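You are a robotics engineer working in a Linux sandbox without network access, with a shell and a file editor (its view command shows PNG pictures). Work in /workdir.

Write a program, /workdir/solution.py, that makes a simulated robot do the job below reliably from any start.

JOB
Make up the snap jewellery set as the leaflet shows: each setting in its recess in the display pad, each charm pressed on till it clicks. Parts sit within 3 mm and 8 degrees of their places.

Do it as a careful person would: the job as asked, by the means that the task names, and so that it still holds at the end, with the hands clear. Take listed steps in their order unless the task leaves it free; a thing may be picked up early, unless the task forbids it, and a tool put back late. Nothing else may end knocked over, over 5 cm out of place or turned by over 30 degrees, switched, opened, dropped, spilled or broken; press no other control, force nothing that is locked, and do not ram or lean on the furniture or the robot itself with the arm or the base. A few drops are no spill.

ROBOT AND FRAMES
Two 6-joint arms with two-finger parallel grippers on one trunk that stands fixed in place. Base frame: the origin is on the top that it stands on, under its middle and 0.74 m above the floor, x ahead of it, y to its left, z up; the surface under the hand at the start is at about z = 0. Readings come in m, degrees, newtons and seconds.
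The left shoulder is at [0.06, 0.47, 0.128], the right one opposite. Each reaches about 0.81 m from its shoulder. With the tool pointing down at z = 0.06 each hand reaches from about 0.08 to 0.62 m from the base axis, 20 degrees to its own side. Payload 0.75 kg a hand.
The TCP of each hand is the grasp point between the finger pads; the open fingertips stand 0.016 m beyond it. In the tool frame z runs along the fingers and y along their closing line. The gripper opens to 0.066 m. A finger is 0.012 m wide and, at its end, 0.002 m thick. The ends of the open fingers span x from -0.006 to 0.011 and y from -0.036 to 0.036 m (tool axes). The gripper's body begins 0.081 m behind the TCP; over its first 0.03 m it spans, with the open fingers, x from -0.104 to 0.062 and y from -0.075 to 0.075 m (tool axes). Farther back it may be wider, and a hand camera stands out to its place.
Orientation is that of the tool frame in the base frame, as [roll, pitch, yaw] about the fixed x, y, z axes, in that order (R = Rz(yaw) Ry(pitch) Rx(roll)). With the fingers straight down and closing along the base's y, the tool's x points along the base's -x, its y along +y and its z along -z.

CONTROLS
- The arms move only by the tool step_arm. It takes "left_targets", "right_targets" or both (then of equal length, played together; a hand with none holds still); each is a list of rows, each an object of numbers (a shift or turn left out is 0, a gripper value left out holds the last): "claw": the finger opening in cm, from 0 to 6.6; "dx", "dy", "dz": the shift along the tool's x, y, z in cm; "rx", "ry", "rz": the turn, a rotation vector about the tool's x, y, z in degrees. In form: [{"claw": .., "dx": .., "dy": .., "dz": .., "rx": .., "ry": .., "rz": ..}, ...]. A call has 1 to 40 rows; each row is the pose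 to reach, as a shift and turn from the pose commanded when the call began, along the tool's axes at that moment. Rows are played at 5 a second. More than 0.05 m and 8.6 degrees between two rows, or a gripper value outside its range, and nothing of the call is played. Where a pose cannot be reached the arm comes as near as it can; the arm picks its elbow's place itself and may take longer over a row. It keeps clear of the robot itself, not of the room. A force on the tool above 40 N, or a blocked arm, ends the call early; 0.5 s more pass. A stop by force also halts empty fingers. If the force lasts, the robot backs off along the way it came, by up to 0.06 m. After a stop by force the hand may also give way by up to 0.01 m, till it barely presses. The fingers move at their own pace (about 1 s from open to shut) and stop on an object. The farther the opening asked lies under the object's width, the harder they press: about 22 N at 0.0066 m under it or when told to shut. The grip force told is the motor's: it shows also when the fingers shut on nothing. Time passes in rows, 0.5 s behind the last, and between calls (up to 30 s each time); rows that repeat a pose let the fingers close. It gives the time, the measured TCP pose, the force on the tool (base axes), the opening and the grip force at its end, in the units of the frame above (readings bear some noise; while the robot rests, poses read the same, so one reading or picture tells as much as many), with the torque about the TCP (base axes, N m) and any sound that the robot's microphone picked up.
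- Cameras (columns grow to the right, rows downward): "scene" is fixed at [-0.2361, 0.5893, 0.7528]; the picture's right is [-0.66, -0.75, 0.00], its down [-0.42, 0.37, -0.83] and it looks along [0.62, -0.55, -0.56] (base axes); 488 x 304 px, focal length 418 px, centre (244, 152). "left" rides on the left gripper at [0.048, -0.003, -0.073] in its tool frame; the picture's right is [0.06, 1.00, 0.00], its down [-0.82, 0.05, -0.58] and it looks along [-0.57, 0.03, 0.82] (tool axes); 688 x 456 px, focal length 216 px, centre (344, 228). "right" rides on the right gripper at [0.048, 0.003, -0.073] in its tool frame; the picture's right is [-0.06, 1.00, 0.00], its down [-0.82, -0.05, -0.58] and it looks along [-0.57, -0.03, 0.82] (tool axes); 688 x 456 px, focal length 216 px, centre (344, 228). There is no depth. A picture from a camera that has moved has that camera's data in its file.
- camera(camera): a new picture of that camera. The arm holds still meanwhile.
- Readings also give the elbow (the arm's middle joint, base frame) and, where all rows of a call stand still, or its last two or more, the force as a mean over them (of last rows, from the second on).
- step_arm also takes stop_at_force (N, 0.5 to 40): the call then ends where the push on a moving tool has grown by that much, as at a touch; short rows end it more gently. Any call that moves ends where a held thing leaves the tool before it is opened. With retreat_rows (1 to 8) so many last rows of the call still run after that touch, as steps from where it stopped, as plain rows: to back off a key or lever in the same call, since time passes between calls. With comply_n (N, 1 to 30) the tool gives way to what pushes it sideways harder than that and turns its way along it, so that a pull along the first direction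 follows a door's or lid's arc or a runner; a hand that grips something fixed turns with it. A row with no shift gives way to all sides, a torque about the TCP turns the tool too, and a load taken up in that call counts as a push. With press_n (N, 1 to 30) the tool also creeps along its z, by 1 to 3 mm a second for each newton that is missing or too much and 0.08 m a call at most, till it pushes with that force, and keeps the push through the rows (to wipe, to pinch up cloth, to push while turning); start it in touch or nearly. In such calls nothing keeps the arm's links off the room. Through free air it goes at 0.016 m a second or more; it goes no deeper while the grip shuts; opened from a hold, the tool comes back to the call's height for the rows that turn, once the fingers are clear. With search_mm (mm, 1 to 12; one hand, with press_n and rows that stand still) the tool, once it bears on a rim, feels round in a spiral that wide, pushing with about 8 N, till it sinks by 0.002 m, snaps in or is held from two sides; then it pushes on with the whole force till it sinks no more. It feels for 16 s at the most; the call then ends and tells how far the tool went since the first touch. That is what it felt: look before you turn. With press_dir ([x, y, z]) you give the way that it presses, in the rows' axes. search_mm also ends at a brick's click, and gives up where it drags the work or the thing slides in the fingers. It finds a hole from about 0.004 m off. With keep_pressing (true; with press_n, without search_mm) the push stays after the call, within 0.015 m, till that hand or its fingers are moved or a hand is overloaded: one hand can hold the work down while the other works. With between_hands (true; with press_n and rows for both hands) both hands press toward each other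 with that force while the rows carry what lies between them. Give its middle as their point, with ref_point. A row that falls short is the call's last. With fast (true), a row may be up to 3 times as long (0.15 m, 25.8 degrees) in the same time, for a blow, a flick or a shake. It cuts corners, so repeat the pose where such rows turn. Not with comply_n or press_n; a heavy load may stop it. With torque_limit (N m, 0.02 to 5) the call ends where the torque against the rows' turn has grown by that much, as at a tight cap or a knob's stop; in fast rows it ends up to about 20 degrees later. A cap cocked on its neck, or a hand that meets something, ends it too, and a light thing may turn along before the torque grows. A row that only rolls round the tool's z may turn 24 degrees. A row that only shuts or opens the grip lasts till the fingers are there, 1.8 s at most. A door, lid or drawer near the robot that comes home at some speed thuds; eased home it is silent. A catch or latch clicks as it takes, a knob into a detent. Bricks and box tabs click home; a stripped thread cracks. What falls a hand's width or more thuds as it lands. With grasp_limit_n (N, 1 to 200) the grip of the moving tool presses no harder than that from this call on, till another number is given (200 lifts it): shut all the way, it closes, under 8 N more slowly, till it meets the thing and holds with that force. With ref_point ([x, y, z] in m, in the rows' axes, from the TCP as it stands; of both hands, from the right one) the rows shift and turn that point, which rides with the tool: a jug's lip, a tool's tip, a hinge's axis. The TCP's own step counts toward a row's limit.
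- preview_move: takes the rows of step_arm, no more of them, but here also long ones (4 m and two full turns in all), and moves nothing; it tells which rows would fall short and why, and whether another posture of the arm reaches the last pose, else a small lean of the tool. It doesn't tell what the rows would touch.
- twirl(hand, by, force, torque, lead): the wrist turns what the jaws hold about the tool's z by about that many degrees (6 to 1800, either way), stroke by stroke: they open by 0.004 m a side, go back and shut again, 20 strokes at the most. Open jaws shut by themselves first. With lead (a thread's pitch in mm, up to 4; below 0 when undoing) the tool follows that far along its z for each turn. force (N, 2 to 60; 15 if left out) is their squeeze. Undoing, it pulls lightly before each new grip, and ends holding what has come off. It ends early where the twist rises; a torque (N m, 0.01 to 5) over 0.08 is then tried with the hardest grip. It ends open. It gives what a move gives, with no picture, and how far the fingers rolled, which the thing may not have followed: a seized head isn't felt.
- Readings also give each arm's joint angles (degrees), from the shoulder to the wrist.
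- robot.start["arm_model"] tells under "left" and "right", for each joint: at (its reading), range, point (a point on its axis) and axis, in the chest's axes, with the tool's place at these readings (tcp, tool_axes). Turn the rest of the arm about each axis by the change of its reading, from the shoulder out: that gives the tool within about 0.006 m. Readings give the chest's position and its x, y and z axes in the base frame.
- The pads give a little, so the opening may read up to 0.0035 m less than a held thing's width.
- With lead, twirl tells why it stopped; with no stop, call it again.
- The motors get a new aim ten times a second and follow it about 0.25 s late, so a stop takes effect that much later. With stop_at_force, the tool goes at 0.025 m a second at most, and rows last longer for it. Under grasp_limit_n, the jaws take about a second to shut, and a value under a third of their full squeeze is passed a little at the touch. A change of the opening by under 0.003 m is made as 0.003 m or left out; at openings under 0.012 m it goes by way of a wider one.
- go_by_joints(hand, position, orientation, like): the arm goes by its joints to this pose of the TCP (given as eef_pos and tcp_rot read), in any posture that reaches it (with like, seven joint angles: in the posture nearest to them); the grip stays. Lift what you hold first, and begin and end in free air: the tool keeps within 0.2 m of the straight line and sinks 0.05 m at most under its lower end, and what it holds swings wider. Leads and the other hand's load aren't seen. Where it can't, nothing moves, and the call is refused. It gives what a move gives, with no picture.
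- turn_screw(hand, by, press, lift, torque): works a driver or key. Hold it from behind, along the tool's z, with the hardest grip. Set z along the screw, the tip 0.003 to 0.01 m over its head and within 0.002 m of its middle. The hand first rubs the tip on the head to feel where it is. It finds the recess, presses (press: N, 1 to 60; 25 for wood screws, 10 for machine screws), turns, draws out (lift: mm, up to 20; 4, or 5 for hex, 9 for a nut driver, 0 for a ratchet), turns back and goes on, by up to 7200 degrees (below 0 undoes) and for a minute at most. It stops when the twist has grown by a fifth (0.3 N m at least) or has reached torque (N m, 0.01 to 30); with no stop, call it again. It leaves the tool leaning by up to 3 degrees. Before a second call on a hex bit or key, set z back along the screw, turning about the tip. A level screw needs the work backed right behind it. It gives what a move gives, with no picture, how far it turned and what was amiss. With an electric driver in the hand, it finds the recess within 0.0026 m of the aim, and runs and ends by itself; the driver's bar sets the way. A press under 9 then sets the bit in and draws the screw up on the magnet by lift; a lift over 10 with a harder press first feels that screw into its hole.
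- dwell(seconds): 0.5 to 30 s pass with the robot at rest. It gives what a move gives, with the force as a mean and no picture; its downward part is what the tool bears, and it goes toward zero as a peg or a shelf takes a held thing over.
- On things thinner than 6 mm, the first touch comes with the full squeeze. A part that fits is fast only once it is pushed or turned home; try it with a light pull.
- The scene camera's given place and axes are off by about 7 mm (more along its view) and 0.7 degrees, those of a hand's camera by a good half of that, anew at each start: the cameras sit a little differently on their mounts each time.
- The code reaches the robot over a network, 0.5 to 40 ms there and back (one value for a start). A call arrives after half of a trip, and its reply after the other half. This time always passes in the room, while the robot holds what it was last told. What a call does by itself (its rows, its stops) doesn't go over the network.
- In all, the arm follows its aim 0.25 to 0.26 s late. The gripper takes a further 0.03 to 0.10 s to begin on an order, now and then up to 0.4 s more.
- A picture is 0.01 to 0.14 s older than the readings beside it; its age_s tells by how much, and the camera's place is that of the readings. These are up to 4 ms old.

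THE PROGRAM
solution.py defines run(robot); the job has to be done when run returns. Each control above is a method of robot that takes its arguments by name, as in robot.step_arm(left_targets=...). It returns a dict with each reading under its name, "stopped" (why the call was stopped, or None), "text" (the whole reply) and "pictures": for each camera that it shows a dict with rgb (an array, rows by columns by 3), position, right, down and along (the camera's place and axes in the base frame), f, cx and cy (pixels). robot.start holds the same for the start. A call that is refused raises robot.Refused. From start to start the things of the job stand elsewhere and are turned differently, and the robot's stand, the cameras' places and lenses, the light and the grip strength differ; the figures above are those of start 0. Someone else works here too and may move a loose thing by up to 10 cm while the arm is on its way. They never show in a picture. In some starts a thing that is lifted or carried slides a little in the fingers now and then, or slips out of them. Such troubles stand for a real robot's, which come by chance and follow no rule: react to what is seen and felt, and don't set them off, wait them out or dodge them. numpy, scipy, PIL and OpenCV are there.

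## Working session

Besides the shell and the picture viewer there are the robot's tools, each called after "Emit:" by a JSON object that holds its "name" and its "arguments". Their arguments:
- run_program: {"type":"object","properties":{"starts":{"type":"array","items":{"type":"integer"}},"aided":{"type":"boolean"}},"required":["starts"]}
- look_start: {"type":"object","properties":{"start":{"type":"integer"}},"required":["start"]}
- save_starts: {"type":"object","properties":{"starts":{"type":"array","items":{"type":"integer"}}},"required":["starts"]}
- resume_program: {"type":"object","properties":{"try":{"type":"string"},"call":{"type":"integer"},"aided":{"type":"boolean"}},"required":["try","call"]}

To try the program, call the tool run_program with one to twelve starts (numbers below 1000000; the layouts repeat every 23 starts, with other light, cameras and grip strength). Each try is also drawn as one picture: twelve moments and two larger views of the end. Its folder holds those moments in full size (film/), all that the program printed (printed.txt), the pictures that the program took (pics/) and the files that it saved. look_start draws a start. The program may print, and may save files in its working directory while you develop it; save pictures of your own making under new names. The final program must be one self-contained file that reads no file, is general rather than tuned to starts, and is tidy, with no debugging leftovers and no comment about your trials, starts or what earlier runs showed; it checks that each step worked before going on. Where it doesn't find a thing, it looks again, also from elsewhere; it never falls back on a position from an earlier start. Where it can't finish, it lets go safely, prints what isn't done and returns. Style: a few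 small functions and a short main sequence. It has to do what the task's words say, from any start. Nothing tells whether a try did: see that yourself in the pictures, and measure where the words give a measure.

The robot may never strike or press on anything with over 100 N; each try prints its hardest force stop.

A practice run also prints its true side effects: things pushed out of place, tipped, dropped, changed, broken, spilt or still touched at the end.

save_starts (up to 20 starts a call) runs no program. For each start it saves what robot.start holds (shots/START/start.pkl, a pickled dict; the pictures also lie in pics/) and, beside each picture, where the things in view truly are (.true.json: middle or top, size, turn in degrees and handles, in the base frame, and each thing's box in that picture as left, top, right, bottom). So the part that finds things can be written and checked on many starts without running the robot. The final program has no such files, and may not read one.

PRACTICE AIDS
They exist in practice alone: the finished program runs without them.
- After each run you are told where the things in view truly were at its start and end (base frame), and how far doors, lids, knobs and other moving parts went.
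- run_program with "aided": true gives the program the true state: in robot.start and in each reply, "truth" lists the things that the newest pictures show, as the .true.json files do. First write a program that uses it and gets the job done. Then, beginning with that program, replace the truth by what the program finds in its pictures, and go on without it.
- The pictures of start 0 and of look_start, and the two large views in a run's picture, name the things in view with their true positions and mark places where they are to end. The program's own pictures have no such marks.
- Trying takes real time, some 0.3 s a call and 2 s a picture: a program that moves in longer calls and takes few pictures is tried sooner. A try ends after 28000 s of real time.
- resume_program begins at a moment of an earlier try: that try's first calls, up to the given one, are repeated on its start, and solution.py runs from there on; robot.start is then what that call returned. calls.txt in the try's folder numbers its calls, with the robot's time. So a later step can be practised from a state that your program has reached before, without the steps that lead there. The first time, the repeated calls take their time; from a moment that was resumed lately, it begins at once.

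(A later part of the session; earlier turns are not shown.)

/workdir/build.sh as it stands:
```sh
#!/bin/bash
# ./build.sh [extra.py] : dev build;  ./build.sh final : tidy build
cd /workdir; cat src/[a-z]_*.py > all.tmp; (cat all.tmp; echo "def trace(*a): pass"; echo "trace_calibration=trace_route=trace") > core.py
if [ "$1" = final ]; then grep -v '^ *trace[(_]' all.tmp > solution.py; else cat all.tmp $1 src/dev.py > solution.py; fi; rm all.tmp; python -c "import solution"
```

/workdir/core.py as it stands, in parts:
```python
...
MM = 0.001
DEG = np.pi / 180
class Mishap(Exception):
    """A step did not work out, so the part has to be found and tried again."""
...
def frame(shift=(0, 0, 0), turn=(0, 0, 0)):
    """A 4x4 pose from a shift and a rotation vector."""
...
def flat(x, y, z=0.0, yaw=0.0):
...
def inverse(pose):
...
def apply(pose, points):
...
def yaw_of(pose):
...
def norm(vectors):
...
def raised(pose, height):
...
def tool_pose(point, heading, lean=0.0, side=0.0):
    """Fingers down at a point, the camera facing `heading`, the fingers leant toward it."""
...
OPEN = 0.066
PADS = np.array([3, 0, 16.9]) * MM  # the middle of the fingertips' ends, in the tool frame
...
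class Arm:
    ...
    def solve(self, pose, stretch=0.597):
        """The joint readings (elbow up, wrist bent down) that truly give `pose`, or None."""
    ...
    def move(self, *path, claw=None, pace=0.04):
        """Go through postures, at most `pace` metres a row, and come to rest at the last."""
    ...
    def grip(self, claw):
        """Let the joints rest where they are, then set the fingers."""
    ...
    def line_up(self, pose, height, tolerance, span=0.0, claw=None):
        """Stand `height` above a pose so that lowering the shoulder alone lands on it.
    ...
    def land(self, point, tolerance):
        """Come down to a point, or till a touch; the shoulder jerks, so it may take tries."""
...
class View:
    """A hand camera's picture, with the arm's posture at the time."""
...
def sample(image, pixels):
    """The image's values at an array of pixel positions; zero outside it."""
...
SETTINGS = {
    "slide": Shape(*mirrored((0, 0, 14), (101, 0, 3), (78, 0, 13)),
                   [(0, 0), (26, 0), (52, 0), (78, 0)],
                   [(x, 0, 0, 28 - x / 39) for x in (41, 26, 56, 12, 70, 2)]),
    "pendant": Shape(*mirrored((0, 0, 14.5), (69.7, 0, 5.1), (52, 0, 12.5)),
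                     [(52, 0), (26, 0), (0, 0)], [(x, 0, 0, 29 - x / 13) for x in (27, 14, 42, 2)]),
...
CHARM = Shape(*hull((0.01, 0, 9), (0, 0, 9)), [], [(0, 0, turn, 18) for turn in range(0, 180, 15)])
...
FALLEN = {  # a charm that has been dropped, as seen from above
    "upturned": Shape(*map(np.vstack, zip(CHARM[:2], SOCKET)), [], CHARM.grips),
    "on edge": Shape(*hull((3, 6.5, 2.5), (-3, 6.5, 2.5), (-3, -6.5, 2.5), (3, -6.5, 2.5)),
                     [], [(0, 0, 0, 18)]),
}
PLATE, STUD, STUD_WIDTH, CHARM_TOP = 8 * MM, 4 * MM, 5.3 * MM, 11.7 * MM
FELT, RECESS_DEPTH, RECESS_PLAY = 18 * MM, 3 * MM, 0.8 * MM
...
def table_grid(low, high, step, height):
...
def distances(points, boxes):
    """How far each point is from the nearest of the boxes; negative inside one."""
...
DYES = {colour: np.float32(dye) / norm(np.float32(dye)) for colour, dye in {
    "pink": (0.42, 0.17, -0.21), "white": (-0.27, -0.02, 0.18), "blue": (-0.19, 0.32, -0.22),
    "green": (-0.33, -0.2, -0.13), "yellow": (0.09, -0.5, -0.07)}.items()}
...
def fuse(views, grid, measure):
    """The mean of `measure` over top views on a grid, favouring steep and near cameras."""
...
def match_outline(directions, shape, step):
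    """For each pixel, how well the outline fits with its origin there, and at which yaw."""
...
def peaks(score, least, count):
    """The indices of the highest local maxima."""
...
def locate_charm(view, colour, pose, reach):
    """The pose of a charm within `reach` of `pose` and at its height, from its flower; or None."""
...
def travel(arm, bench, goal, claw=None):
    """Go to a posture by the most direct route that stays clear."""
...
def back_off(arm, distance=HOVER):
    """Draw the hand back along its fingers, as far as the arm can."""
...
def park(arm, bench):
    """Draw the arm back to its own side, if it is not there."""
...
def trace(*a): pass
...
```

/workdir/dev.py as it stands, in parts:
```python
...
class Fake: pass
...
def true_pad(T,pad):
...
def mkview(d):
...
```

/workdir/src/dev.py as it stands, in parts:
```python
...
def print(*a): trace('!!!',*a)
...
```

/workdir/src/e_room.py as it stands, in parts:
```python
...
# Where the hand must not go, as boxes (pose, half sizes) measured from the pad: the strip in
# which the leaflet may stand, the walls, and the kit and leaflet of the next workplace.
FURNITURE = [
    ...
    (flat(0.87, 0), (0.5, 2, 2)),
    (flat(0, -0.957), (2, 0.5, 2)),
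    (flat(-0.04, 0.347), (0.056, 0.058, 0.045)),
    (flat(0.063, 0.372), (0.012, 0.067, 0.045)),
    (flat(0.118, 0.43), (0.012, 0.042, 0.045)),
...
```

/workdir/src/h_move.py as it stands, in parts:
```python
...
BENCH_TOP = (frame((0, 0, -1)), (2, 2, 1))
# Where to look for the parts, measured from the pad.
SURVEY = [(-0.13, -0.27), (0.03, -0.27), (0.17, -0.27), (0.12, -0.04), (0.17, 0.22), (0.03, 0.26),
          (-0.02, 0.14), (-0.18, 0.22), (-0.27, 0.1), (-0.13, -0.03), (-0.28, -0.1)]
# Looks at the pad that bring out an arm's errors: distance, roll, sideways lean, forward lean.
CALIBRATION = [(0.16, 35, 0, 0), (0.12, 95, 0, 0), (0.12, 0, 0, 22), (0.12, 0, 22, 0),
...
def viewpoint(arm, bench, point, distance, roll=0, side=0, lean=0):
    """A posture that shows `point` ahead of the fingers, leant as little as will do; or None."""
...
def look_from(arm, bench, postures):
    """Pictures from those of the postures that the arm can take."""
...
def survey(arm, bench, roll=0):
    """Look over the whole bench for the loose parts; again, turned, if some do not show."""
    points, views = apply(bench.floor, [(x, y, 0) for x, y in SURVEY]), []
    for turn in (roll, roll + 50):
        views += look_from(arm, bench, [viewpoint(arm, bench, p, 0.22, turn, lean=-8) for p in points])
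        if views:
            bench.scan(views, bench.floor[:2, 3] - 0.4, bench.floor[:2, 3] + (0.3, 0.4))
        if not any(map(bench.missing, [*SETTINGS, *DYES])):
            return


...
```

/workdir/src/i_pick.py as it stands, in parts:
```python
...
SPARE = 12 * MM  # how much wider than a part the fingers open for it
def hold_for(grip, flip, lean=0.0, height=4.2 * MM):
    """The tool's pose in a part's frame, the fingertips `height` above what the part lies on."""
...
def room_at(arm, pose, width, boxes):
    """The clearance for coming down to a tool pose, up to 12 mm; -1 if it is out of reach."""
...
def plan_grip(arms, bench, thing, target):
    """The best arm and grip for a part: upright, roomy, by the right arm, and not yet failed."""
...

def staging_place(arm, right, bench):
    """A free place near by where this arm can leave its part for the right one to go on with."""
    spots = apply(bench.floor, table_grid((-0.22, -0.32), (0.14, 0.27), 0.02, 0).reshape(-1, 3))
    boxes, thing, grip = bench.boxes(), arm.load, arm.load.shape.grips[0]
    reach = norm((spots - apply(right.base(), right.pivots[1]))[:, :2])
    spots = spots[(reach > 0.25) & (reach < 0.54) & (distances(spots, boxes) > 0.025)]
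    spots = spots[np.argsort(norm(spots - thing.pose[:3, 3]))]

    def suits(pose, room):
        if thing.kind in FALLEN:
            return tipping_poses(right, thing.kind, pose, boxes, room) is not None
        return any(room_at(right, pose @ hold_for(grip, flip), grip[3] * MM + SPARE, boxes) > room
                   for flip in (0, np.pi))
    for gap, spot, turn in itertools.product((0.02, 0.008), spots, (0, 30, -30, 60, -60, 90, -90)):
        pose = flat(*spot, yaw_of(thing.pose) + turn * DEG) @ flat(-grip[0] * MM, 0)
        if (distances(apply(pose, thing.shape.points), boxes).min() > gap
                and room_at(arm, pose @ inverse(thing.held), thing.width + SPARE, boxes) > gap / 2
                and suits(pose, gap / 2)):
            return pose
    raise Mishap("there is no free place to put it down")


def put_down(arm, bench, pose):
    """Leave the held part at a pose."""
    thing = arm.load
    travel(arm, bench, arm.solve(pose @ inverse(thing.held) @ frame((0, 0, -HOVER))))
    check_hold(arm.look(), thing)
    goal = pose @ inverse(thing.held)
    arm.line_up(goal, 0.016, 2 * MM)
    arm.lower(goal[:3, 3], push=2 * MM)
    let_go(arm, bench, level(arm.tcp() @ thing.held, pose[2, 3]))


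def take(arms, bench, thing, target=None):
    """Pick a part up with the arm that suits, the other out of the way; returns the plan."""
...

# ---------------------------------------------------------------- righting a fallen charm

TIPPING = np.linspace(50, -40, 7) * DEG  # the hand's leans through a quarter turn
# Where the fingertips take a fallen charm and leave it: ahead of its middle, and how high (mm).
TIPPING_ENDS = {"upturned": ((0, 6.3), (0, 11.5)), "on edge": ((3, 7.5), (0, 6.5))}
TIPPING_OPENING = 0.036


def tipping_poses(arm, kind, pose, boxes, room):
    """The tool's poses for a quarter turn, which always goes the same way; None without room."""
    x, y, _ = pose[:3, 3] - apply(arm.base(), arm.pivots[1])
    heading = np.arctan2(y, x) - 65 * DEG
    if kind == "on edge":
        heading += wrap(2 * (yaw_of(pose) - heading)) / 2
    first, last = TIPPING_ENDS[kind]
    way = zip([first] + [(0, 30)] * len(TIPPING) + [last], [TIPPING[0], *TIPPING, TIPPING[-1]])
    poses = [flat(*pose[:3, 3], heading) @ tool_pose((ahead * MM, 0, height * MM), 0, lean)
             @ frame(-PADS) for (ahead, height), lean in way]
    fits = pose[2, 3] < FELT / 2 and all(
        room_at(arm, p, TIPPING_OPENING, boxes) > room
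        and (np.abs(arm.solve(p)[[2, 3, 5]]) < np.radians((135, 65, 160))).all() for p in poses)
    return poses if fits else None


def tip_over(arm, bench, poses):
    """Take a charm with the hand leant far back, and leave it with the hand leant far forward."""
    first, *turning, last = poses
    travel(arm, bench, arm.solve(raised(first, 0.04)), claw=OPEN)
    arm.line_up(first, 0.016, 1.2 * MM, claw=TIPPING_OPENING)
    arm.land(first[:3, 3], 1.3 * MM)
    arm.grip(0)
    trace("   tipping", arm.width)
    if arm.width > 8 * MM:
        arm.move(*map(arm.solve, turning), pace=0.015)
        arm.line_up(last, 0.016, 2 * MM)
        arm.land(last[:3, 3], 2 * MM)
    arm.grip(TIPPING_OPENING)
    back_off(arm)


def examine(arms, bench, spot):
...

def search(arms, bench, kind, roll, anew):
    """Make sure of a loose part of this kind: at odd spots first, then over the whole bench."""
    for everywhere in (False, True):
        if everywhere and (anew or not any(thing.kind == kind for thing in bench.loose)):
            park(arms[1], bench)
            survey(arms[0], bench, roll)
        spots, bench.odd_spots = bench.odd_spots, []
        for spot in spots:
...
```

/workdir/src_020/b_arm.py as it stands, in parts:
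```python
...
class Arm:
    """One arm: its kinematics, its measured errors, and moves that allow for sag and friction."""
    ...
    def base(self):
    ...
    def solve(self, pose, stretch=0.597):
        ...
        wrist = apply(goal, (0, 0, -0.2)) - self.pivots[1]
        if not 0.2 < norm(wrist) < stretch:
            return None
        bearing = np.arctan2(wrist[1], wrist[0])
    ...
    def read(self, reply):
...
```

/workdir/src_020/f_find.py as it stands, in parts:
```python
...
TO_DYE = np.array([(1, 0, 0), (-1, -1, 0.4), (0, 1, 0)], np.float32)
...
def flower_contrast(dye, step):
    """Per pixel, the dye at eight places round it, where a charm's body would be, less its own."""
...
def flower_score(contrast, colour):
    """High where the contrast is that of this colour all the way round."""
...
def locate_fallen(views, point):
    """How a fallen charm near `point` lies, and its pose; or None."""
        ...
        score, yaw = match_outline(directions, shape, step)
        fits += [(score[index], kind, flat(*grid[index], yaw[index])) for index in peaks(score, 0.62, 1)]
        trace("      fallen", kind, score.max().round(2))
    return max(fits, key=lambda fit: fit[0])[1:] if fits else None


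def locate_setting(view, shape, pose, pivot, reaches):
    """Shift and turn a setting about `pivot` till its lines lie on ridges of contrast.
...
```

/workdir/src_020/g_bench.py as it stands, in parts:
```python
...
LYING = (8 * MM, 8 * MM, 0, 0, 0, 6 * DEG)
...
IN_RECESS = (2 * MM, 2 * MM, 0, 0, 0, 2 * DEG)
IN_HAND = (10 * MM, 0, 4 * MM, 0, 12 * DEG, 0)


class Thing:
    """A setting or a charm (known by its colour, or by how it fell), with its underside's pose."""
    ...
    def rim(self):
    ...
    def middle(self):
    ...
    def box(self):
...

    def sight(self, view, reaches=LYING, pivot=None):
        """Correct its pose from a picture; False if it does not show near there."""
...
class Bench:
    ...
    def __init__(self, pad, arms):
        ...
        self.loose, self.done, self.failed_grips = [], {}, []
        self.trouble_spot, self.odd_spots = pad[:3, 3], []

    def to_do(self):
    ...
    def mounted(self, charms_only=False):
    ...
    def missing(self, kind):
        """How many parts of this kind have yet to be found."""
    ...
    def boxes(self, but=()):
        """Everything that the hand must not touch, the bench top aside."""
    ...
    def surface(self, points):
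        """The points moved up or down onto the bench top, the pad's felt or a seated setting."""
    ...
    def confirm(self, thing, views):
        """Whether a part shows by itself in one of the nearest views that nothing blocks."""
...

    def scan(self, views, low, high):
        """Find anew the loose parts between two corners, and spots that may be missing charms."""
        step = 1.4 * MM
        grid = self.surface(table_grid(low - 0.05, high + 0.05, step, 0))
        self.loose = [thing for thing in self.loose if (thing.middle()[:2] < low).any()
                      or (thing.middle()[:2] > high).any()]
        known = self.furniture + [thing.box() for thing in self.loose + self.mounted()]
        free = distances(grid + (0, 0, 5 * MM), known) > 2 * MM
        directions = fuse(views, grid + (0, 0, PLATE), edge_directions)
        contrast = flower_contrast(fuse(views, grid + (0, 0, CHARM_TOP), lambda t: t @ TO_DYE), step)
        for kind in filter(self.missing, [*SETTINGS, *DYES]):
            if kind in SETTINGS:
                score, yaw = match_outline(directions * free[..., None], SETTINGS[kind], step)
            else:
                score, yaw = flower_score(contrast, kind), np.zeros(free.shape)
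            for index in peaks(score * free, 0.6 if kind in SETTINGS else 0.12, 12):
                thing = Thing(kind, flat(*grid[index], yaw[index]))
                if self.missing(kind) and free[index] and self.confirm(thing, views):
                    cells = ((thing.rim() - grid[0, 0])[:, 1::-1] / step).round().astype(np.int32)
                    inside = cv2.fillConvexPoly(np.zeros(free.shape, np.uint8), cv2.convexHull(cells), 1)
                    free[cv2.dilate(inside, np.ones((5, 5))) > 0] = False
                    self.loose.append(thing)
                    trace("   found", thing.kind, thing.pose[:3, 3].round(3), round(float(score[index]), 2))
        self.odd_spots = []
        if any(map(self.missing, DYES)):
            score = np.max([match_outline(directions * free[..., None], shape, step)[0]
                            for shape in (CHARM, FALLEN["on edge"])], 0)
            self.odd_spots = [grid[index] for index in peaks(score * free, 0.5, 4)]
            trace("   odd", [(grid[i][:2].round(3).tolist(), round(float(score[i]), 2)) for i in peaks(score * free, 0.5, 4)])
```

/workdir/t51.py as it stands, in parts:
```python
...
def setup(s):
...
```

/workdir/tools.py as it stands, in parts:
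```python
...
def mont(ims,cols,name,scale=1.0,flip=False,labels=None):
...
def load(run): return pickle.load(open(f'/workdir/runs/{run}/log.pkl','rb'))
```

View /workdir/v/a.png

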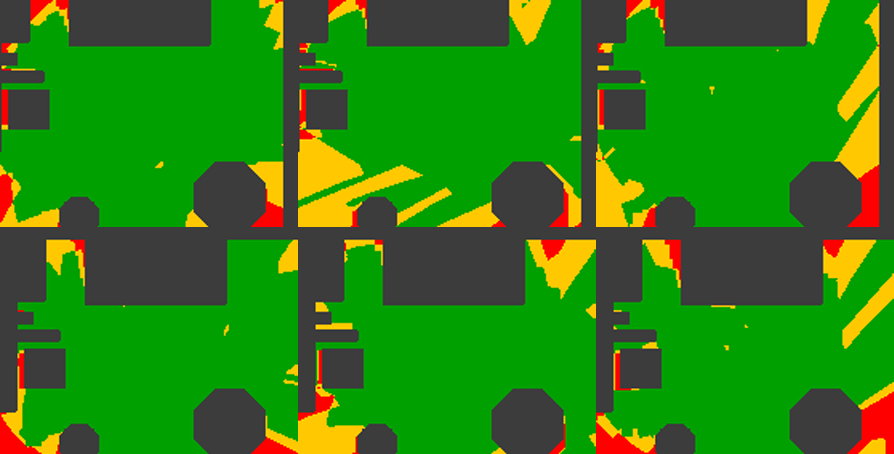

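```bash
cd /workdir && python - <<'E'
p='src/h_move.py'; s=open(p).read()
s=s.replace('''# Where to look for the parts, measured from the pad.
SURVEY = [(-0.13, -0.27), (0.03, -0.27), (0.17, -0.27), (0.12, -0.04), (0.17, 0.22), (0.03, 0.26),
          (-0.02, 0.14), (-0.18, 0.22), (-0.27, 0.1), (-0.13, -0.03), (-0.28, -0.1)]
''','''# Where to look for the parts, measured from the pad, and then from the arm's own foot.
SURVEY = [(-0.13, -0.27), (0.03, -0.27), (0.17, -0.27), (0.12, -0.04), (0.17, 0.22), (0.03, 0.26),
          (-0.02, 0.14), (-0.18, 0.22), (-0.27, 0.1), (-0.13, -0.03), (-0.28, -0.1)]
BY_THE_FOOT = [(0, 0.11), (0.085, 0.07), (0.105, -0.04)]
''')
s=s.replace('''    points, views = apply(bench.floor, [(x, y, 0) for x, y in SURVEY]), []
    for turn in (roll, roll + 50):
        views += look_from(arm, bench, [viewpoint(arm, bench, p, 0.22, turn, lean=-8) for p in points])
''','''    foot, views = flat(*apply(arm.base(), arm.pivots[1])[:2]), []
    points = [apply(origin, (x, y, 0)) for origin, spots in ((bench.floor, SURVEY), (foot, BY_THE_FOOT))
              for x, y in spots]
    for turn in (roll, roll + 50):
        views += look_from(arm, bench, [viewpoint(arm, bench, p, 0.22, turn, lean=-8) for p in points])
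''')
open(p,'w').write(s)
p='src/e_room.py'; s=open(p).read()
s=s.replace('''# which the leaflet may stand, the walls, and the kit and leaflet of the next workplace.''','''# which the leaflet may stand, the walls, the bench's near edge, and the next workplace's things.''')
s=s.replace('''    (flat(0, -0.957), (2, 0.5, 2)),
''','''    (flat(0, -0.957), (2, 0.5, 2)),
    (flat(-0.87, 0), (0.5, 2, 0.005)),
''')
open(p,'w').write(s)
p='src/b_arm.py'; s=open(p).read()
s=s.replace("        if not 0.2 < norm(wrist) < stretch:\n","        if not 0.2 < norm(wrist) < stretch or norm(wrist[:2]) < 0.09:\n")
open(p,'w').write(s)
E
./build.sh; cat > t67.py <<'E'
from dev import *
import sys
run=sys.argv[1]; L=load(run); r=Fake(); r.start=L[0][2]; call=0; out=[]
pad=[l[2] for l in L if l[1]=='calib'][0][1]
T=[t for l in L if l[0]=='camera' for t in l[2].get('truth',[])]
W=pad@inverse(flat(*true_pad(T,pad),FELT,0)); last=0
for i,(n,k,x) in enumerate(L):
    if n not in('note','start'): call+=1
    if n=='camera' and L[i+1][1] in ('examine','look_round'):
        A=Arm(r,k['camera']); A.q,A.width,A.errors=L[i+1][2]; p=x['pictures'][k['camera']]; v=View(A,p)
        out.append(dict(run=run,call=call,tag=L[i+1][1],q=v.q,width=v.width,side=k['camera'],tcp=v.tcp,pose=v.pose,f=v.f,centre=v.centre,rgb=cv2.imencode('.png',np.asarray(p['rgb']))[1],truth=x.get('truth',[]),W=W,pad=pad))
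pickle.dump(out,open(f'ex_{run}.pkl','wb')); print(run,len(out),sum(d['tag']=='examine' for d in out))
E
for s in 2 3 4 12 13 14 15; do timeout 200 python t67.py 020_start$s; done; grep -h -c "fallen [uo]" runs/020_start*/detail.txt | tr '\n' ' '
```

```text
guessed pad [ 0.375 -0.188]
020_start2 58 28
020_start3 197 146
guessed pad [ 0.275 -0.138]
020_start4 73 43
020_start12 100 58
020_start13 86 53
020_start14 39 24
020_start15 58 34
45 69 27 51 41 233 65 0 
```

```bash
cd /workdir && cat > t68.py <<'E'
from dev import *
import glob
def pairs():
    for f in sorted(glob.glob('ex_020*.pkl')):
        D=[d for d in pickle.load(open(f,'rb')) if d['tag']=='examine']; i=0
        while i<len(D):
            g=[D[i]]
            if i+1<len(D) and D[i+1]['call']-D[i]['call']<=2 and norm(apply(D[i]['tcp'],(0.03,0,0.08))-apply(D[i+1]['tcp'],(0.03,0,0.08)))<0.015: g.append(D[i+1])
            i+=len(g); W=g[0]['W']
            if 'start4' in f: W=g[0]['pad']@inverse(flat(0.275,-0.188,FELT))
            T=list({(t['name'],tuple(t['centre'])):t for d in g for t in d['truth'] if 'snap charm' in t['name']}.values())
            yield g,[mkview(d) for d in g],[(apply(W,t['centre']),t) for t in T],apply(g[0]['tcp'],(0.03,0,0.08))
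def pointwise(dirs,shape,idx,yaw,step):
    P=apply(flat(0,0,0,yaw),shape.points)[:,:2]/step+idx; a=2*(np.arctan2(shape.normals[:,1],shape.normals[:,0])+yaw)
    d=sample(dirs,P[:,::-1]); return d[:,0]*np.cos(a)+d[:,1]*np.sin(a)
if __name__=='__main__':
  rows=[]
  for g,V,T,p in pairs():
    step=0.7*MM; z=0 if p[2]<0.009 else FELT if p[2]<0.021 else FELT+0.005
    grid=table_grid(p[:2]-0.04,p[:2]+0.04,step,z); dirs=fuse(V,grid+(0,0,CHARM_TOP),edge_directions)
    top=fuse(V,grid+(0,0,CHARM_TOP),lambda t:t)
    for kind,shape in FALLEN.items():
        score,yaw=match_outline(dirs,shape,step)
        for idx in peaks(score,0.5,2):
            c=grid[idx]; t=min(T,key=lambda t:norm((t[0]-c)[:2])) if T else None; e=norm((t[0]-c)[:2]) if t else 1
            lab='none' if e>0.006 else 'up' if t[1]['tilt']<30 else 'edge' if t[1]['tilt']<140 else 'down'
            if lab=='up' and t[1]['centre'][2]>0.027: lab='mounted'
            pw=pointwise(dirs,shape,np.array(idx),yaw[idx],step)
            fl=[k for k in DYES if any(locate_charm(v,k,flat(*c),4*MM) is not None for v in V)]
            rows.append(dict(name=V[0].name,kind=kind,lab=lab,score=float(score[idx]),pw=pw,c=c,col=t[1]['name'].split()[0] if t else '',fl=fl,e=e,yaw=yaw[idx],
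                 im=np.exp(sample(top,(table_grid((-24,-24),(24,24),1,0)[...,:2]+idx)[...,::-1]))-20))
  pickle.dump(rows,open('rows.pkl','wb'))
E
timeout 570 python t68.py; python - <<'E'
from dev import *
R=pickle.load(open('rows.pkl','rb'))
for kind in FALLEN:
    for lab in ('down','edge','up','mounted','none'):
        r=[x for x in R if x['kind']==kind and x['lab']==lab]
        if r: print(kind,lab,len(r),'score',np.percentile([x['score'] for x in r],[0,10,50,90,100]).round(2),'q25',np.percentile([np.sort(x['pw'])[:len(x['pw'])//3].mean() for x in r],[0,10,50,90,100]).round(2),'flower',sum(bool(x['fl']) for x in r),'own',sum(x['col'] in x['fl'] for x in r))
E
```

```text
upturned down 33 score [0.52 0.62 0.76 0.83 0.89] q25 [-0.    0.19  0.45  0.58  0.66] flower 0 own 0
upturned edge 27 score [0.5  0.51 0.54 0.56 0.57] q25 [-0.1  -0.02  0.14  0.21  0.29] flower 7 own 0
upturned up 28 score [0.54 0.7  0.83 0.86 0.89] q25 [-0.02  0.2   0.53  0.64  0.73] flower 28 own 28
upturned mounted 4 score [0.52 0.54 0.67 0.84 0.89] q25 [0.   0.03 0.18 0.57 0.7 ] flower 4 own 4
upturned none 6 score [0.5  0.51 0.51 0.52 0.52] q25 [0.09 0.09 0.11 0.17 0.18] flower 2 own 0
on edge down 35 score [0.51 0.51 0.54 0.56 0.6 ] q25 [-0.    0.03  0.11  0.25  0.28] flower 0 own 0
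on edge edge 40 score [0.51 0.58 0.72 0.81 0.93] q25 [-0.1   0.13  0.43  0.56  0.78] flower 13 own 0
on edge up 31 score [0.51 0.53 0.57 0.61 0.66] q25 [-0.03 -0.01  0.13  0.22  0.26] flower 31 own 31
on edge mounted 2 score [0.57 0.58 0.62 0.66 0.67] q25 [0.11 0.12 0.16 0.21 0.22] flower 2 own 2
on edge none 56 score [0.5  0.51 0.54 0.62 0.79] q25 [-0.15 -0.08  0.09  0.19  0.33] flower 6 own 0
```

```bash
cd /workdir && python - <<'E'
from dev import *
R=pickle.load(open('rows.pkl','rb'))
q=lambda x: np.sort(x['pw'])[:len(x['pw'])//3].mean()
S=[x for x in R if x['kind']=='on edge' and x['lab']=='edge']; S.sort(key=lambda x:x['score'])
N=[x for x in R if x['kind']=='on edge' and x['lab']=='none' and x['score']>0.58]; N.sort(key=lambda x:-x['score'])
Dn=[x for x in R if x['kind']=='upturned' and x['lab']=='down']; Dn.sort(key=lambda x:x['score'])
A=S[:20]+N[:10]+Dn[:10]
mont([np.clip(x['im'],0,255).astype(np.uint8) for x in A],10,'a',2.6,labels=[f"{x['score']:.2f} {q(x):.2f} {x['name'][2:5]}" for x in A])
print([(x['name'],x['col'],round(x['e']/MM)) for x in S[:10]]); print([(x['name'],x['c'].round(2).tolist()) for x in N[:10]]);print([(x['name'],x['col'],x['fl']) for x in S if x['fl']])
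E
```

```text
[('20s12c824', 'blue', 4), ('20s12c511', 'pink', 6), ('20s12c824', 'blue', 5), ('20s15c643', 'green', 6), ('20s3c248', 'pink', 1), ('20s3c648', 'pink', 1), ('20s3c363', 'pink', 1), ('20s2c862', 'green', 1), ('20s3c363', 'white', 1), ('20s3c648', 'white', 1)]
[('20s3c1451', [0.47, 0.07, 0.0]), ('20s12c914', [0.52, -0.14, 0.0]), ('20s13c668', [0.44, 0.14, 0.0]), ('20s12c737', [0.35, -0.12, 0.02]), ('20s3c1465', [0.39, 0.08, 0.0]), ('20s3c1081', [0.33, -0.26, 0.02]), ('20s3c1081', [0.32, -0.26, 0.02]), ('20s3c906', [0.4, 0.08, 0.0]), ('20s3c906', [0.44, 0.11, 0.0]), ('20s3c256', [0.34, -0.14, 0.02])]
[('20s12c824', 'blue', ['yellow']), ('20s15c643', 'green', ['pink']), ('20s3c648', 'pink', ['green']), ('20s3c363', 'pink', ['green']), ('20s2c862', 'green', ['pink']), ('20s2c828', 'green', ['pink']), ('20s2c914', 'green', ['pink']), ('20s3c482', 'pink', ['green']), ('20s15c643', 'green', ['pink']), ('20s2c804', 'green', ['pink']), ('20s4c846', 'green', ['pink']), ('20s4c701', 'green', ['pink']), ('20s3c228', 'pink', ['green'])]
```

View /workdir/v/a.png

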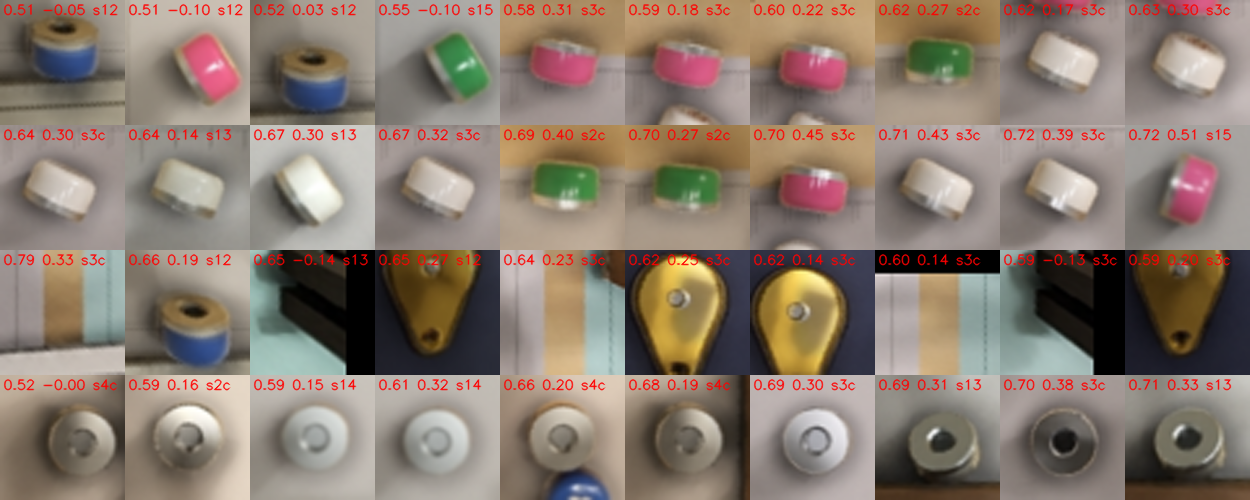

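```bash
cd /workdir && python - <<'E'
from dev import *
R=pickle.load(open('rows.pkl','rb')); step=0.7*MM
sh=FALLEN['on edge']
def feat(x,out):
    t=np.log(np.maximum(x['im'],0)+20).astype(np.float32); t=cv2.GaussianBlur(t,(0,0),1.2); P=flat(0,0,0,x['yaw'])
    g=lambda pts: sample(t,(apply(P,pts)[:,:2]/step+24)[:,::-1])
    body=np.median(g(sh.points*0.5),0); d=norm(g(sh.points+out*MM*sh.normals)-body)
    return np.sort(d)[:3].mean()
for out in (3,4.5,6):
  for lab in ('edge','none'):
    S=[x for x in R if x['kind']=='on edge' and x['lab']==lab and x['score']>0.55 and (lab=='none' or x['e']<0.003)]
    print(out,lab,' '.join(f"{feat(x,out):.2f}{x['col'][:1] if lab=='edge' else '/%.2f%s'%(x['score'],'P' if x['c'][2]>0.01 else '')}" for x in sorted(S,key=lambda x:feat(x,out))))
E
```

```text
3 edge 0.24w 0.27w 0.29w 0.31w 0.34w 0.35p 0.35p 0.36w 0.38w 0.40p 0.40p 0.41w 0.41w 0.41p 0.42w 0.42w 0.43w 0.43p 0.43p 0.44p 0.44g 0.45p 0.45g 0.45p 0.45w 0.46g 0.46g 0.46p 0.47p 0.47g 0.48g 0.50g 0.50p 0.54g 0.57w 1.43p
3 none 0.04/0.58P 0.10/0.59P 0.10/0.57 0.13/0.56 0.13/0.64 0.15/0.65P 0.17/0.59 0.17/0.57 0.17/0.58 0.19/0.56 0.20/0.65 0.20/0.59P 0.21/0.56P 0.22/0.56P 0.27/0.60 0.27/0.58P 0.28/0.59 0.29/0.59P 0.29/0.66 0.29/0.55P 0.30/0.62P 0.32/0.62P 0.38/0.79 0.47/0.55P
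4.5 edge 0.19w 0.19w 0.20w 0.25w 0.27w 0.28w 0.31w 0.31w 0.35w 0.35p 0.36w 0.36w 0.36w 0.36w 0.36p 0.39p 0.39p 0.43g 0.44p 0.44p 0.45p 0.46p 0.47p 0.47p 0.48g 0.48w 0.49g 0.49g 0.49p 0.50p 0.51g 0.52p 0.55g 0.55g 0.56g 1.35p
4.5 none 0.07/0.56 0.11/0.58P 0.13/0.59P 0.14/0.57 0.15/0.58 0.15/0.64 0.17/0.65 0.19/0.65P 0.20/0.56 0.21/0.57 0.21/0.59 0.21/0.59P 0.21/0.56P 0.25/0.59 0.25/0.58P 0.26/0.62P 0.28/0.56P 0.28/0.59P 0.28/0.55P 0.29/0.60 0.33/0.62P 0.34/0.66 0.45/0.79 0.48/0.55P
6 edge 0.15w 0.15w 0.18w 0.19w 0.23w 0.25w 0.26w 0.27w 0.28w 0.33w 0.33w 0.33w 0.35w 0.36p 0.37p 0.37p 0.40p 0.43p 0.43g 0.44p 0.44w 0.45p 0.45p 0.46p 0.47p 0.49p 0.50p 0.51p 0.54g 0.56g 0.57g 0.58g 0.58g 0.59g 0.66g 1.13p
6 none 0.05/0.56 0.15/0.64 0.16/0.57 0.17/0.65 0.17/0.59P 0.18/0.58P 0.19/0.59P 0.19/0.56 0.20/0.56P 0.21/0.65P 0.24/0.58P 0.25/0.57 0.28/0.60 0.31/0.59P 0.31/0.58 0.32/0.55P 0.34/0.56P 0.35/0.62P 0.36/0.62P 0.37/0.66 0.38/0.55P 0.40/0.59 0.43/0.79 0.45/0.59
```

```bash
cd /workdir && grep -H "found [pwbgy][ihlre][niuel][kte].*0.0[12][0-9]*\]" runs/020*/detail.txt | sed 's/runs.020_//;s/.detail.txt//;s/  */ /g' | head -40; cat > t69.py <<'E'
from dev import *
import glob,re
for f in sorted(glob.glob('ex_020*.pkl')):
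    D=pickle.load(open(f,'rb')); run=f[3:-4]
    for l in open(f'runs/{run}/detail.txt'):
        m=re.match(r'\[(\d+)\] +found (\w+) \[ *([-\d.]+) +([-\d.]+) +([-\d.]+) *\] ([\d.]+)',l)
        if m and m.group(2) in DYES and float(m.group(5))>0.01:
            c=int(m.group(1)); g=[d for d in D if c-5<=d['call']<=c]
            if not g: continue
            p=np.array([float(m.group(i)) for i in (3,4,5)]); V=[mkview(d) for d in g]; W=g[0]['W']; step=1.4*MM
            if 'start4' in f: W=g[0]['pad']@inverse(flat(0.275,-0.188,FELT))
            T=[(norm((apply(W,t['centre'])-p)[:2]),t['name'][:5],t['tilt'],t['centre'][2]) for d in g for t in d['truth'] if 'charm' in t['name']]
            grid=table_grid(p[:2]-0.021,p[:2]+0.021,step,p[2]); sc=match_outline(fuse(V,grid+(0,0,PLATE),edge_directions),CHARM,step)[0]
            e=min(T); print(run[4:],c,m.group(2),m.group(6),p,'outline',sc[14:17,14:17].max().round(2),round(e[0]/MM),e[1:])
E
timeout 400 python t69.py
```

```text
start12:[238] found pink [ 0.323 -0.106 0.018] 0.4
start12:[297] found white [ 0.31 -0.152 0.018] 0.51
start12:[365] found blue [ 0.307 -0.189 0.018] 0.15
start12:[432] found blue [ 0.361 -0.121 0.018] 0.14
start12:[635] found green [ 0.337 -0.27 0.018] 0.54
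start12:[714] found blue [ 0.321 -0.193 0.023] 0.17
start12:[739] found blue [ 0.34 -0.188 0.023] 0.16
start12:[753] found blue [ 0.34 -0.188 0.023] 0.14
start12:[778] found blue [ 0.34 -0.189 0.023] 0.14
start12:[846] found blue [ 0.341 -0.189 0.023] 0.13
start12:[868] found blue [ 0.34 -0.189 0.023] 0.17
start12:[926] found blue [ 0.37 -0.179 0.023] 0.17
start13:[268] found pink [ 0.379 -0.271 0.018] 0.53
start13:[497] found blue [ 0.393 -0.174 0.018] 0.31
start13:[724] found green [ 0.448 -0.217 0.018] 0.51
start13:[821] found blue [ 0.307 -0.207 0.018] 0.54
start14:[254] found pink [ 0.428 -0.289 0.018] 0.51
start14:[328] found white [ 0.429 -0.115 0.023] 0.22
start14:[401] found blue [ 0.32 -0.192 0.018] 0.13
start15:[338] found white [ 0.382 -0.246 0.018] 0.34
start15:[394] found blue [ 0.292 -0.203 0.018] 0.49
start15:[505] found blue [ 0.349 -0.232 0.018] 0.27
start2:[277] found white [ 0.299 -0.117 0.018] 0.38
start2:[374] found pink [ 0.319 -0.227 0.018] 0.46
start2:[438] found pink [ 0.355 -0.278 0.018] 0.55
start2:[499] found white [ 0.375 -0.269 0.018] 0.28
start2:[554] found green [ 0.297 -0.071 0.018] 0.37
start3:[1115] found blue [ 0.308 -0.212 0.023] 0.14
start3:[1644] found white [ 0.402 -0.134 0.023] 0.52
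start4:[313] found white [ 0.268 -0.255 0.018] 0.35
start4:[589] found white [ 0.285 -0.27 0.018] 0.44
start12 238 pink 0.4 [ 0.323 -0.106  0.018] outline 0.9 2 ('pink ', 24, 0.027)
start12 297 white 0.51 [ 0.31  -0.152  0.018] outline 0.96 0 ('white', 2, 0.024)
start12 365 blue 0.15 [ 0.307 -0.189  0.018] outline 0.16 123 ('pink ', 0, 0.006)
start12 432 blue 0.14 [ 0.361 -0.121  0.018] outline 0.17 90 ('pink ', 0, 0.029)
start12 635 green 0.54 [ 0.337 -0.27   0.018] outline 0.91 1 ('green', 0, 0.024)
start12 739 blue 0.16 [ 0.34  -0.188  0.023] outline 0.0 13 ('green', 0, 0.029)
start12 753 blue 0.14 [ 0.34  -0.188  0.023] outline 0.02 13 ('green', 0, 0.029)
start12 778 blue 0.14 [ 0.34  -0.189  0.023] outline 0.08 13 ('green', 0, 0.029)
start12 846 blue 0.13 [ 0.341 -0.189  0.023] outline 0.04 14 ('white', 0, 0.029)
start12 868 blue 0.17 [ 0.34  -0.189  0.023] outline 0.02 13 ('green', 0, 0.029)
start12 926 blue 0.17 [ 0.37  -0.179  0.023] outline 0.17 11 ('pink ', 0, 0.029)
start13 268 pink 0.53 [ 0.379 -0.271  0.018] outline 0.95 2 ('pink ', 2, 0.024)
start13 497 blue 0.31 [ 0.393 -0.174  0.018] outline 0.06 33 ('pink ', 0, 0.029)
start13 724 green 0.51 [ 0.448 -0.217  0.018] outline 0.85 1 ('green', 2, 0.024)
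start13 821 blue 0.54 [ 0.307 -0.207  0.018] outline 0.93 1 ('blue ', 0, 0.024)
start14 254 pink 0.51 [ 0.428 -0.289  0.018] outline 0.96 2 ('pink ', 0, 0.024)
start14 328 white 0.22 [ 0.429 -0.115  0.023] outline 0.74 2 ('white', 0, 0.029)
start14 401 blue 0.13 [ 0.32  -0.192  0.018] outline 0.19 126 ('pink ', 0, 0.029)
start14 411 yellow 0.35 [ 0.349 -0.261  0.023] outline 0.4 86 ('yello', 0, 0.006)
start14 475 yellow 0.16 [ 0.395 -0.203  0.023] outline 0.35 52 ('white', 0, 0.029)
start15 338 white 0.34 [ 0.382 -0.246  0.018] outline 0.97 0 ('white', 0, 0.024)
start15 394 blue 0.49 [ 0.292 -0.203  0.018] outline 0.89 1 ('blue ', 2, 0.024)
start15 505 blue 0.27 [ 0.349 -0.232  0.018] outline 0.37 70 ('pink ', 0, 0.029)
start2 277 white 0.38 [ 0.299 -0.117  0.018] outline 0.95 1 ('white', 2, 0.024)
start2 374 pink 0.46 [ 0.319 -0.227  0.018] outline 0.92 2 ('pink ', 18, 0.026)
start2 438 pink 0.55 [ 0.355 -0.278  0.018] outline 0.96 1 ('pink ', 0, 0.024)
start2 499 white 0.28 [ 0.375 -0.269  0.018] outline 0.97 1 ('white', 0, 0.024)
start2 554 green 0.37 [ 0.297 -0.071  0.018] outline 0.78 1 ('green', 0, 0.024)
start3 1093 yellow 0.24 [ 0.321 -0.262  0.023] outline 0.52 62 ('green', 0, 0.029)
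start3 1115 blue 0.14 [ 0.308 -0.212  0.023] outline 0.19 15 ('green', 0, 0.029)
start3 1644 white 0.52 [ 0.402 -0.134  0.023] outline 0.83 3 ('white', 18, 0.031)
start4 313 white 0.35 [ 0.268 -0.255  0.018] outline 0.97 0 ('white', 0, 0.024)
start4 589 white 0.44 [ 0.285 -0.27   0.018] outline 0.97 0 ('white', 2, 0.024)
```

```bash
cd /workdir && python - <<'E'
p='src/g_bench.py'; s=open(p).read()
s=s.replace('''        self.trouble_spot, self.odd_spots = pad[:3, 3], []
''','''        self.trouble_spot, self.odd_spots, self.examined = pad[:3, 3], [], []
''')
a=s.index('    def scan(self')
s=s[:a]+'''    def scan(self, views, low, high):
        """Find anew the loose parts between two corners, and spots that may be missing charms."""
        grid = self.surface(table_grid(low - 0.05, high + 0.05, SCAN_STEP, 0))
        self.loose = [thing for thing in self.loose if (thing.middle()[:2] < low).any()
                      or (thing.middle()[:2] > high).any()]
        known = self.furniture + [thing.box() for thing in self.loose + self.mounted()]
        free = distances(grid + (0, 0, 5 * MM), known) > 2 * MM
        directions = fuse(views, grid + (0, 0, PLATE), edge_directions)
        dye = fuse(views, grid + (0, 0, CHARM_TOP), lambda tone: tone @ TO_DYE)
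        contrast = flower_contrast(dye, SCAN_STEP)
        # Against the felt a setting's tip can pass for a flower, so there it must be round too.
        roundness = cv2.dilate(match_outline(directions, CHARM, SCAN_STEP)[0], np.ones((3, 3)))
        plausible = (roundness > 0.6) | (grid[..., 2] == 0)
        for kind in filter(self.missing, [*SETTINGS, *DYES]):
            if kind in SETTINGS:
                score, yaw = match_outline(directions * free[..., None], SETTINGS[kind], SCAN_STEP)
            else:
                score, yaw = flower_score(contrast, kind) * plausible, np.zeros(free.shape)
            for index in peaks(score * free, 0.6 if kind in SETTINGS else 0.12, 12):
                thing = Thing(kind, flat(*grid[index], yaw[index]))
                if self.missing(kind) and free[index] and self.confirm(thing, views):
                    self.loose.append(thing)
                    free &= ~thing.covers(grid)
                    trace("   found", thing.kind, thing.pose[:3, 3].round(3), round(float(score[index]), 2))
        self.odd_spots = []
        if any(map(self.missing, DYES)):
            self.note_odd_spots(grid, directions * free[..., None], free)

    def note_odd_spots(self, grid, directions, free):
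        """Note where a fallen charm may lie; less so on the pad and where it was sought before."""
        score = np.max([match_outline(directions, shape, SCAN_STEP)[0]
                        for shape in (CHARM, FALLEN["on edge"])], 0) - 0.18 * (grid[..., 2] > 0)
        for spot in self.examined:
            score -= 0.06 * (norm(grid - spot) < 0.02)
        self.odd_spots = [grid[index] for index in peaks(score * free, 0.5, 4)]
        trace("   odd", [(grid[i][:2].round(3).tolist(), round(float(score[i]), 2)) for i in peaks(score * free, 0.5, 4)])


'''
s=s.replace('''    def sight(self, view, reaches=LYING''','''    def covers(self, grid):
        """Which cells of a scan's grid lie under it or right beside it."""
        cells = np.round((self.rim() - grid[0, 0])[:, 1::-1] / SCAN_STEP).astype(np.int32)
        inside = cv2.fillConvexPoly(np.zeros(grid.shape[:2], np.uint8), cv2.convexHull(cells), 1)
        return cv2.dilate(inside, np.ones((5, 5))) > 0

    def sight(self, view, reaches=LYING''')
s=s.replace('''IN_HAND = (10 * MM, 0, 4 * MM, 0, 12 * DEG, 0)
''','''IN_HAND = (10 * MM, 0, 4 * MM, 0, 12 * DEG, 0)
SCAN_STEP = 1.4 * MM
''')
open(p,'w').write(s)

p='src/f_find.py'; s=open(p).read()
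s=s.replace('''    return max(fits, key=lambda fit: fit[0])[1:] if fits else None


def locate_setting''','''    if not fits:
        return None
    _, kind, pose = max(fits, key=lambda fit: fit[0])
    upright = kind == "upturned" and any(locate_charm(view, colour, pose, 4 * MM) is not None
                                         for view in views for colour in DYES)
    return None if upright else (kind, pose)


def locate_setting''')
s=s.replace("for index in peaks(score, 0.62, 1)]","for index in peaks(score, 0.58, 1)]")
open(p,'w').write(s)

p='src/i_pick.py'; s=open(p).read()
a=s.index('# ---------------------------------------------------------------- righting a fallen charm')
s=s[:a]+'''# ---------------------------------------------------------------- righting a fallen charm

# For a quarter turn: how far the hand leans each way, and where the fingertips take the charm
# and leave it (ahead of its middle and above the bench, in mm).
TIPPING = {"upturned": (42 * DEG, (0, 6), (0, 11.5)), "on edge": (33 * DEG, (2, 6.8), (0, 7.5))}
TIPPING_OPENING = 0.036


def tipping_poses(arm, kind, pose, boxes, room):
    """The tool's poses that tip a charm along its x (any way, if upturned); None without room."""
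    lean, first, last = TIPPING[kind]
    way = [(first, lean), *(((0, 30), lean * k / 2) for k in (2, 1, 0, -1, -2)), (last, -lean)]
    options = []
    for turn, flip in itertools.product(range(0, 360 if kind == "upturned" else 1, 20), (0, 1)):
        poses = [pose @ flat(0, 0, 0, turn * DEG) @ flat(ahead * MM, 0, height * MM)
                 @ tool_pose((0, 0, 0), flip * np.pi, (-1) ** flip * angle + 2 * DEG) @ frame(-PADS)
                 for (ahead, height), angle in way]
        if all(room_at(arm, p, TIPPING_OPENING, boxes) > room for p in poses):
            strain = np.abs([arm.solve(p)[[2, 3, 5]] for p in poses]) / np.radians((138, 65, 160))
            options.append((strain.max(), poses))
    strain, poses = min(options, key=lambda option: option[0], default=(1, None))
    return poses if strain < 1 and pose[2, 3] < FELT / 2 else None


def tip_over(arm, bench, poses):
    """Take a charm with the hand leant far back, and leave it with the hand leant far forward."""
    first, *turning, last = poses
    travel(arm, bench, arm.solve(raised(first, 0.04)), claw=OPEN)
    arm.line_up(first, 0.016, 1.2 * MM, claw=TIPPING_OPENING)
    arm.land(first[:3, 3], 1.3 * MM)
    arm.grip(0)
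    trace("   tipping", arm.width)
    taken = arm.width > 8 * MM
    if taken:
        arm.move(*map(arm.solve, turning), pace=0.015)
        arm.line_up(last, 0.016, 2 * MM)
        arm.land(last[:3, 3], 2 * MM)
    arm.grip(TIPPING_OPENING)
    back_off(arm)
    return taken


def examine(arms, bench, spot):
    """Look closely at an odd spot; if a fallen charm lies there, tip it till it is upright."""
    (right, left), heading = arms, 0.0
    bench.examined.append(spot)
    for _ in range(7):
        park(left, bench)
        bench.trouble_spot = spot
        views = look_from(right, bench, [viewpoint(right, bench, spot, 0.08, r) for r in (0, 50)])
        if views:
            bench.scan(views, spot[:2] - 0.02, spot[:2] + 0.02)
        near = [odd for odd in bench.odd_spots if norm(odd - spot) < 0.04]
        found = locate_fallen(views, near[0]) if views and near else None
        if found is None:
            return
        charm = Thing(*found)
        if np.cos(yaw_of(charm.pose) - heading) < 0:  # keep turning it the same way round
            charm.pose = charm.pose @ flat(0, 0, 0, np.pi)
        poses = tipping_poses(right, charm.kind, charm.pose, bench.boxes(), 3 * MM)
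        trace("!!! fallen", found[0], found[1][:3, 3].round(3), round(yaw_of(charm.pose) / DEG), poses is not None)
        if poses is None:
            bench.loose.append(charm)
            arm = take(arms, bench, charm).arm
            put_down(arm, bench, staging_place(arm, right, bench))
            heading = yaw_of(charm.pose)
        elif tip_over(right, bench, poses):
            heading = np.arctan2(*(poses[0] - poses[-1])[1::-1, 2])
        else:
            return
        spot = charm.pose[:3, 3]


'''+s[s.index('def search('):]
open(p,'w').write(s)
E
./build.sh; cat > t70.py <<'E'
from t51 import *
arms,b=setup(12); b.loose=[]; A=arms[0]; boxes=b.boxes(); t0=time.time()
for x in np.arange(0.5,0.1,-0.04):
    o=''
    for y in np.arange(0.06,-0.6,-0.04):
        P=flat(x,y)
        if distances(P[:3,3],boxes)<0.012: o+='  # '; continue
        p=tipping_poses(A,'upturned',P,boxes,3*MM)
        n=sum(tipping_poses(A,'on edge',P@flat(0,0,0,a*DEG),boxes,3*MM) is not None for a in range(0,360,45))
        o+=f" {'U' if p else '.'}{n} "
    print(f'{x:.2f}',o,flush=True)
print(time.time()-t0)
E
timeout 570 python t70.py
```

```text
0.50  .0  .0  .0  .0  .0  .0  .0  .0  U0  U2  U2  U3  U4  .4  .0  .0  .0 
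0.46  .0  .0  .0   #   #   #   #   #   #   #  U4  U6  U6  .4  .0  .0  .0 
0.42  .0  .0  .0   #   #   #   #   #   #   #  U4  U6  U6  .4  .0  .0  .0 
0.38  .0  .0  .0   #   #   #   #   #   #   #  U4  U4  U4  .0  .0  .0  .0 
0.34  .0  .0  .0   #   #   #   #   #   #   #  U4  U2  U2  .0  .0  .0  .0 
0.30  .0  .0  U0   #   #   #   #   #   #   #  U1  U0  U0  .0  .0  .0  .0 
0.26  .0  U0  U2  U4  U2  U2  U2  .2  .0  .0  .0  .0  .0  .0  .0  .0  .0 
0.22  .0  U0  U2  U2  U8  U4  U4  U2  U2  .0  .0  .0  .0  .0  .0  .0  .0 
0.18  .0  .0  .2  U4  U4  U4  U4  U0  .0  .0  .0  .0  .0  .0  .0  .0  .0 
0.14  .0  .0  .0  .2  U2  U4  U4  U0  .0  .0  .0  .0   #   #   #   #  .0 
225.20123600959778
```

```bash
cd /workdir && python - <<'E'
p='src/i_pick.py'; s=open(p).read()
a=s.index('def staging_place('); b=s.index('def put_down(')
s=s[:a]+'''def handy(right, thing, pose, boxes, room):
    """Whether the right arm could go on with a part that is left at `pose`."""
    if thing.kind in FALLEN:
        return all(tipping_poses(right, thing.kind, flat(x, y) @ pose, boxes, room)
                   for x, y in itertools.product((5 * MM, -5 * MM), repeat=2))
    grip = thing.shape.grips[0]
    return any(room_at(right, pose @ hold_for(grip, flip), grip[3] * MM + SPARE, boxes) > room
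               for flip in (0, np.pi))


def staging_place(arm, right, bench):
    """A free place near by where this arm can leave its part, if possible a handy one."""
    spots = apply(bench.floor, table_grid((-0.22, -0.32), (0.14, 0.27), 0.02, 0).reshape(-1, 3))
    boxes, thing, others = bench.boxes(), arm.load, []
    reach = norm((spots - apply(right.base(), right.pivots[1]))[:, :2])
    spots = spots[(reach > 0.25) & (reach < 0.54) & (distances(spots, boxes) > 0.025)]
    spots = spots[np.argsort(norm(spots - thing.pose[:3, 3]))]
    turns = (0,) if thing.kind == "upturned" else (0, 30, -30, 60, -60, 90, -90)
    for gap, spot, turn in itertools.product((0.02, 0.008), spots, turns):
        pose = flat(*spot, yaw_of(thing.pose) + turn * DEG) @ flat(-thing.shape.grips[0][0] * MM, 0)
        if (distances(apply(pose, thing.shape.points), boxes).min() > gap
                and room_at(arm, pose @ inverse(thing.held), thing.width + SPARE, boxes) > gap / 2):
            if handy(right, thing, pose, boxes, gap / 2):
                return pose
            others.append(pose)
    if not others:
        raise Mishap("there is no free place to put it down")
    return others[0]


'''+s[b:]
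open(p,'w').write(s)
E
./build.sh; cat > t71.py <<'E'
from t51 import *
for s in (12,14,3,4,20):
  arms,b=setup(s); A=arms[0]
  b.loose=[t for t in b.loose if t.kind in DYES]
  for kind,P in (('upturned',flat(0.33,-0.33)),('upturned',flat(0.36,-0.2,FELT)),('on edge',flat(0.4,-0.04,0,1)),('on edge',flat(0.25,-0.25,0,2.5))):
    t0=time.time(); th=Thing(kind,P); b.loose.append(th)
    try:
        p=plan_grip(arms,b,th,None); b.loose.remove(th); th.held,th.width=inverse(p.hold),p.width; p.arm.load=th
        Q=staging_place(p.arm,A,b); print(s,kind,p.arm.side,Q[:2,3].round(2),handy(A,th,Q,b.boxes(),0.01),handy(A,th,Q,b.boxes(),0.004),round(time.time()-t0),flush=True)
    except Mishap as e: print(s,kind,e)
    if th in b.loose: b.loose.remove(th)
E
timeout 575 python t71.py
```

```text
12 upturned right [ 0.33 -0.37] True True 26
12 upturned right [ 0.23 -0.23] True True 23
12 on edge right [ 0.31 -0.01] True True 7
12 on edge right [ 0.23 -0.23] True True 4
14 upturned right [ 0.37 -0.39] True True 21
14 upturned right [ 0.23 -0.21] True True 24
14 on edge right [ 0.31 -0.01] True True 5
14 on edge right [ 0.23 -0.23] True True 4
3 upturned right [ 0.37 -0.39] True True 22
3 upturned right [ 0.23 -0.11] True True 25
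3 on edge right [ 0.31 -0.01] True True 6
3 on edge right [ 0.18 -0.17] True True 5
4 upturned right [ 0.13 -0.15] True True 34
4 upturned right [ 0.27 -0.01] True True 22
4 on edge right [ 0.29 -0.01] True True 7
4 on edge there is no way to grip it
20 upturned right [ 0.33 -0.37] True True 22
20 upturned right [ 0.23 -0.13] True True 28
20 on edge right [ 0.31 -0.01] True True 7
20 on edge right [ 0.16 -0.21] True True 9
```

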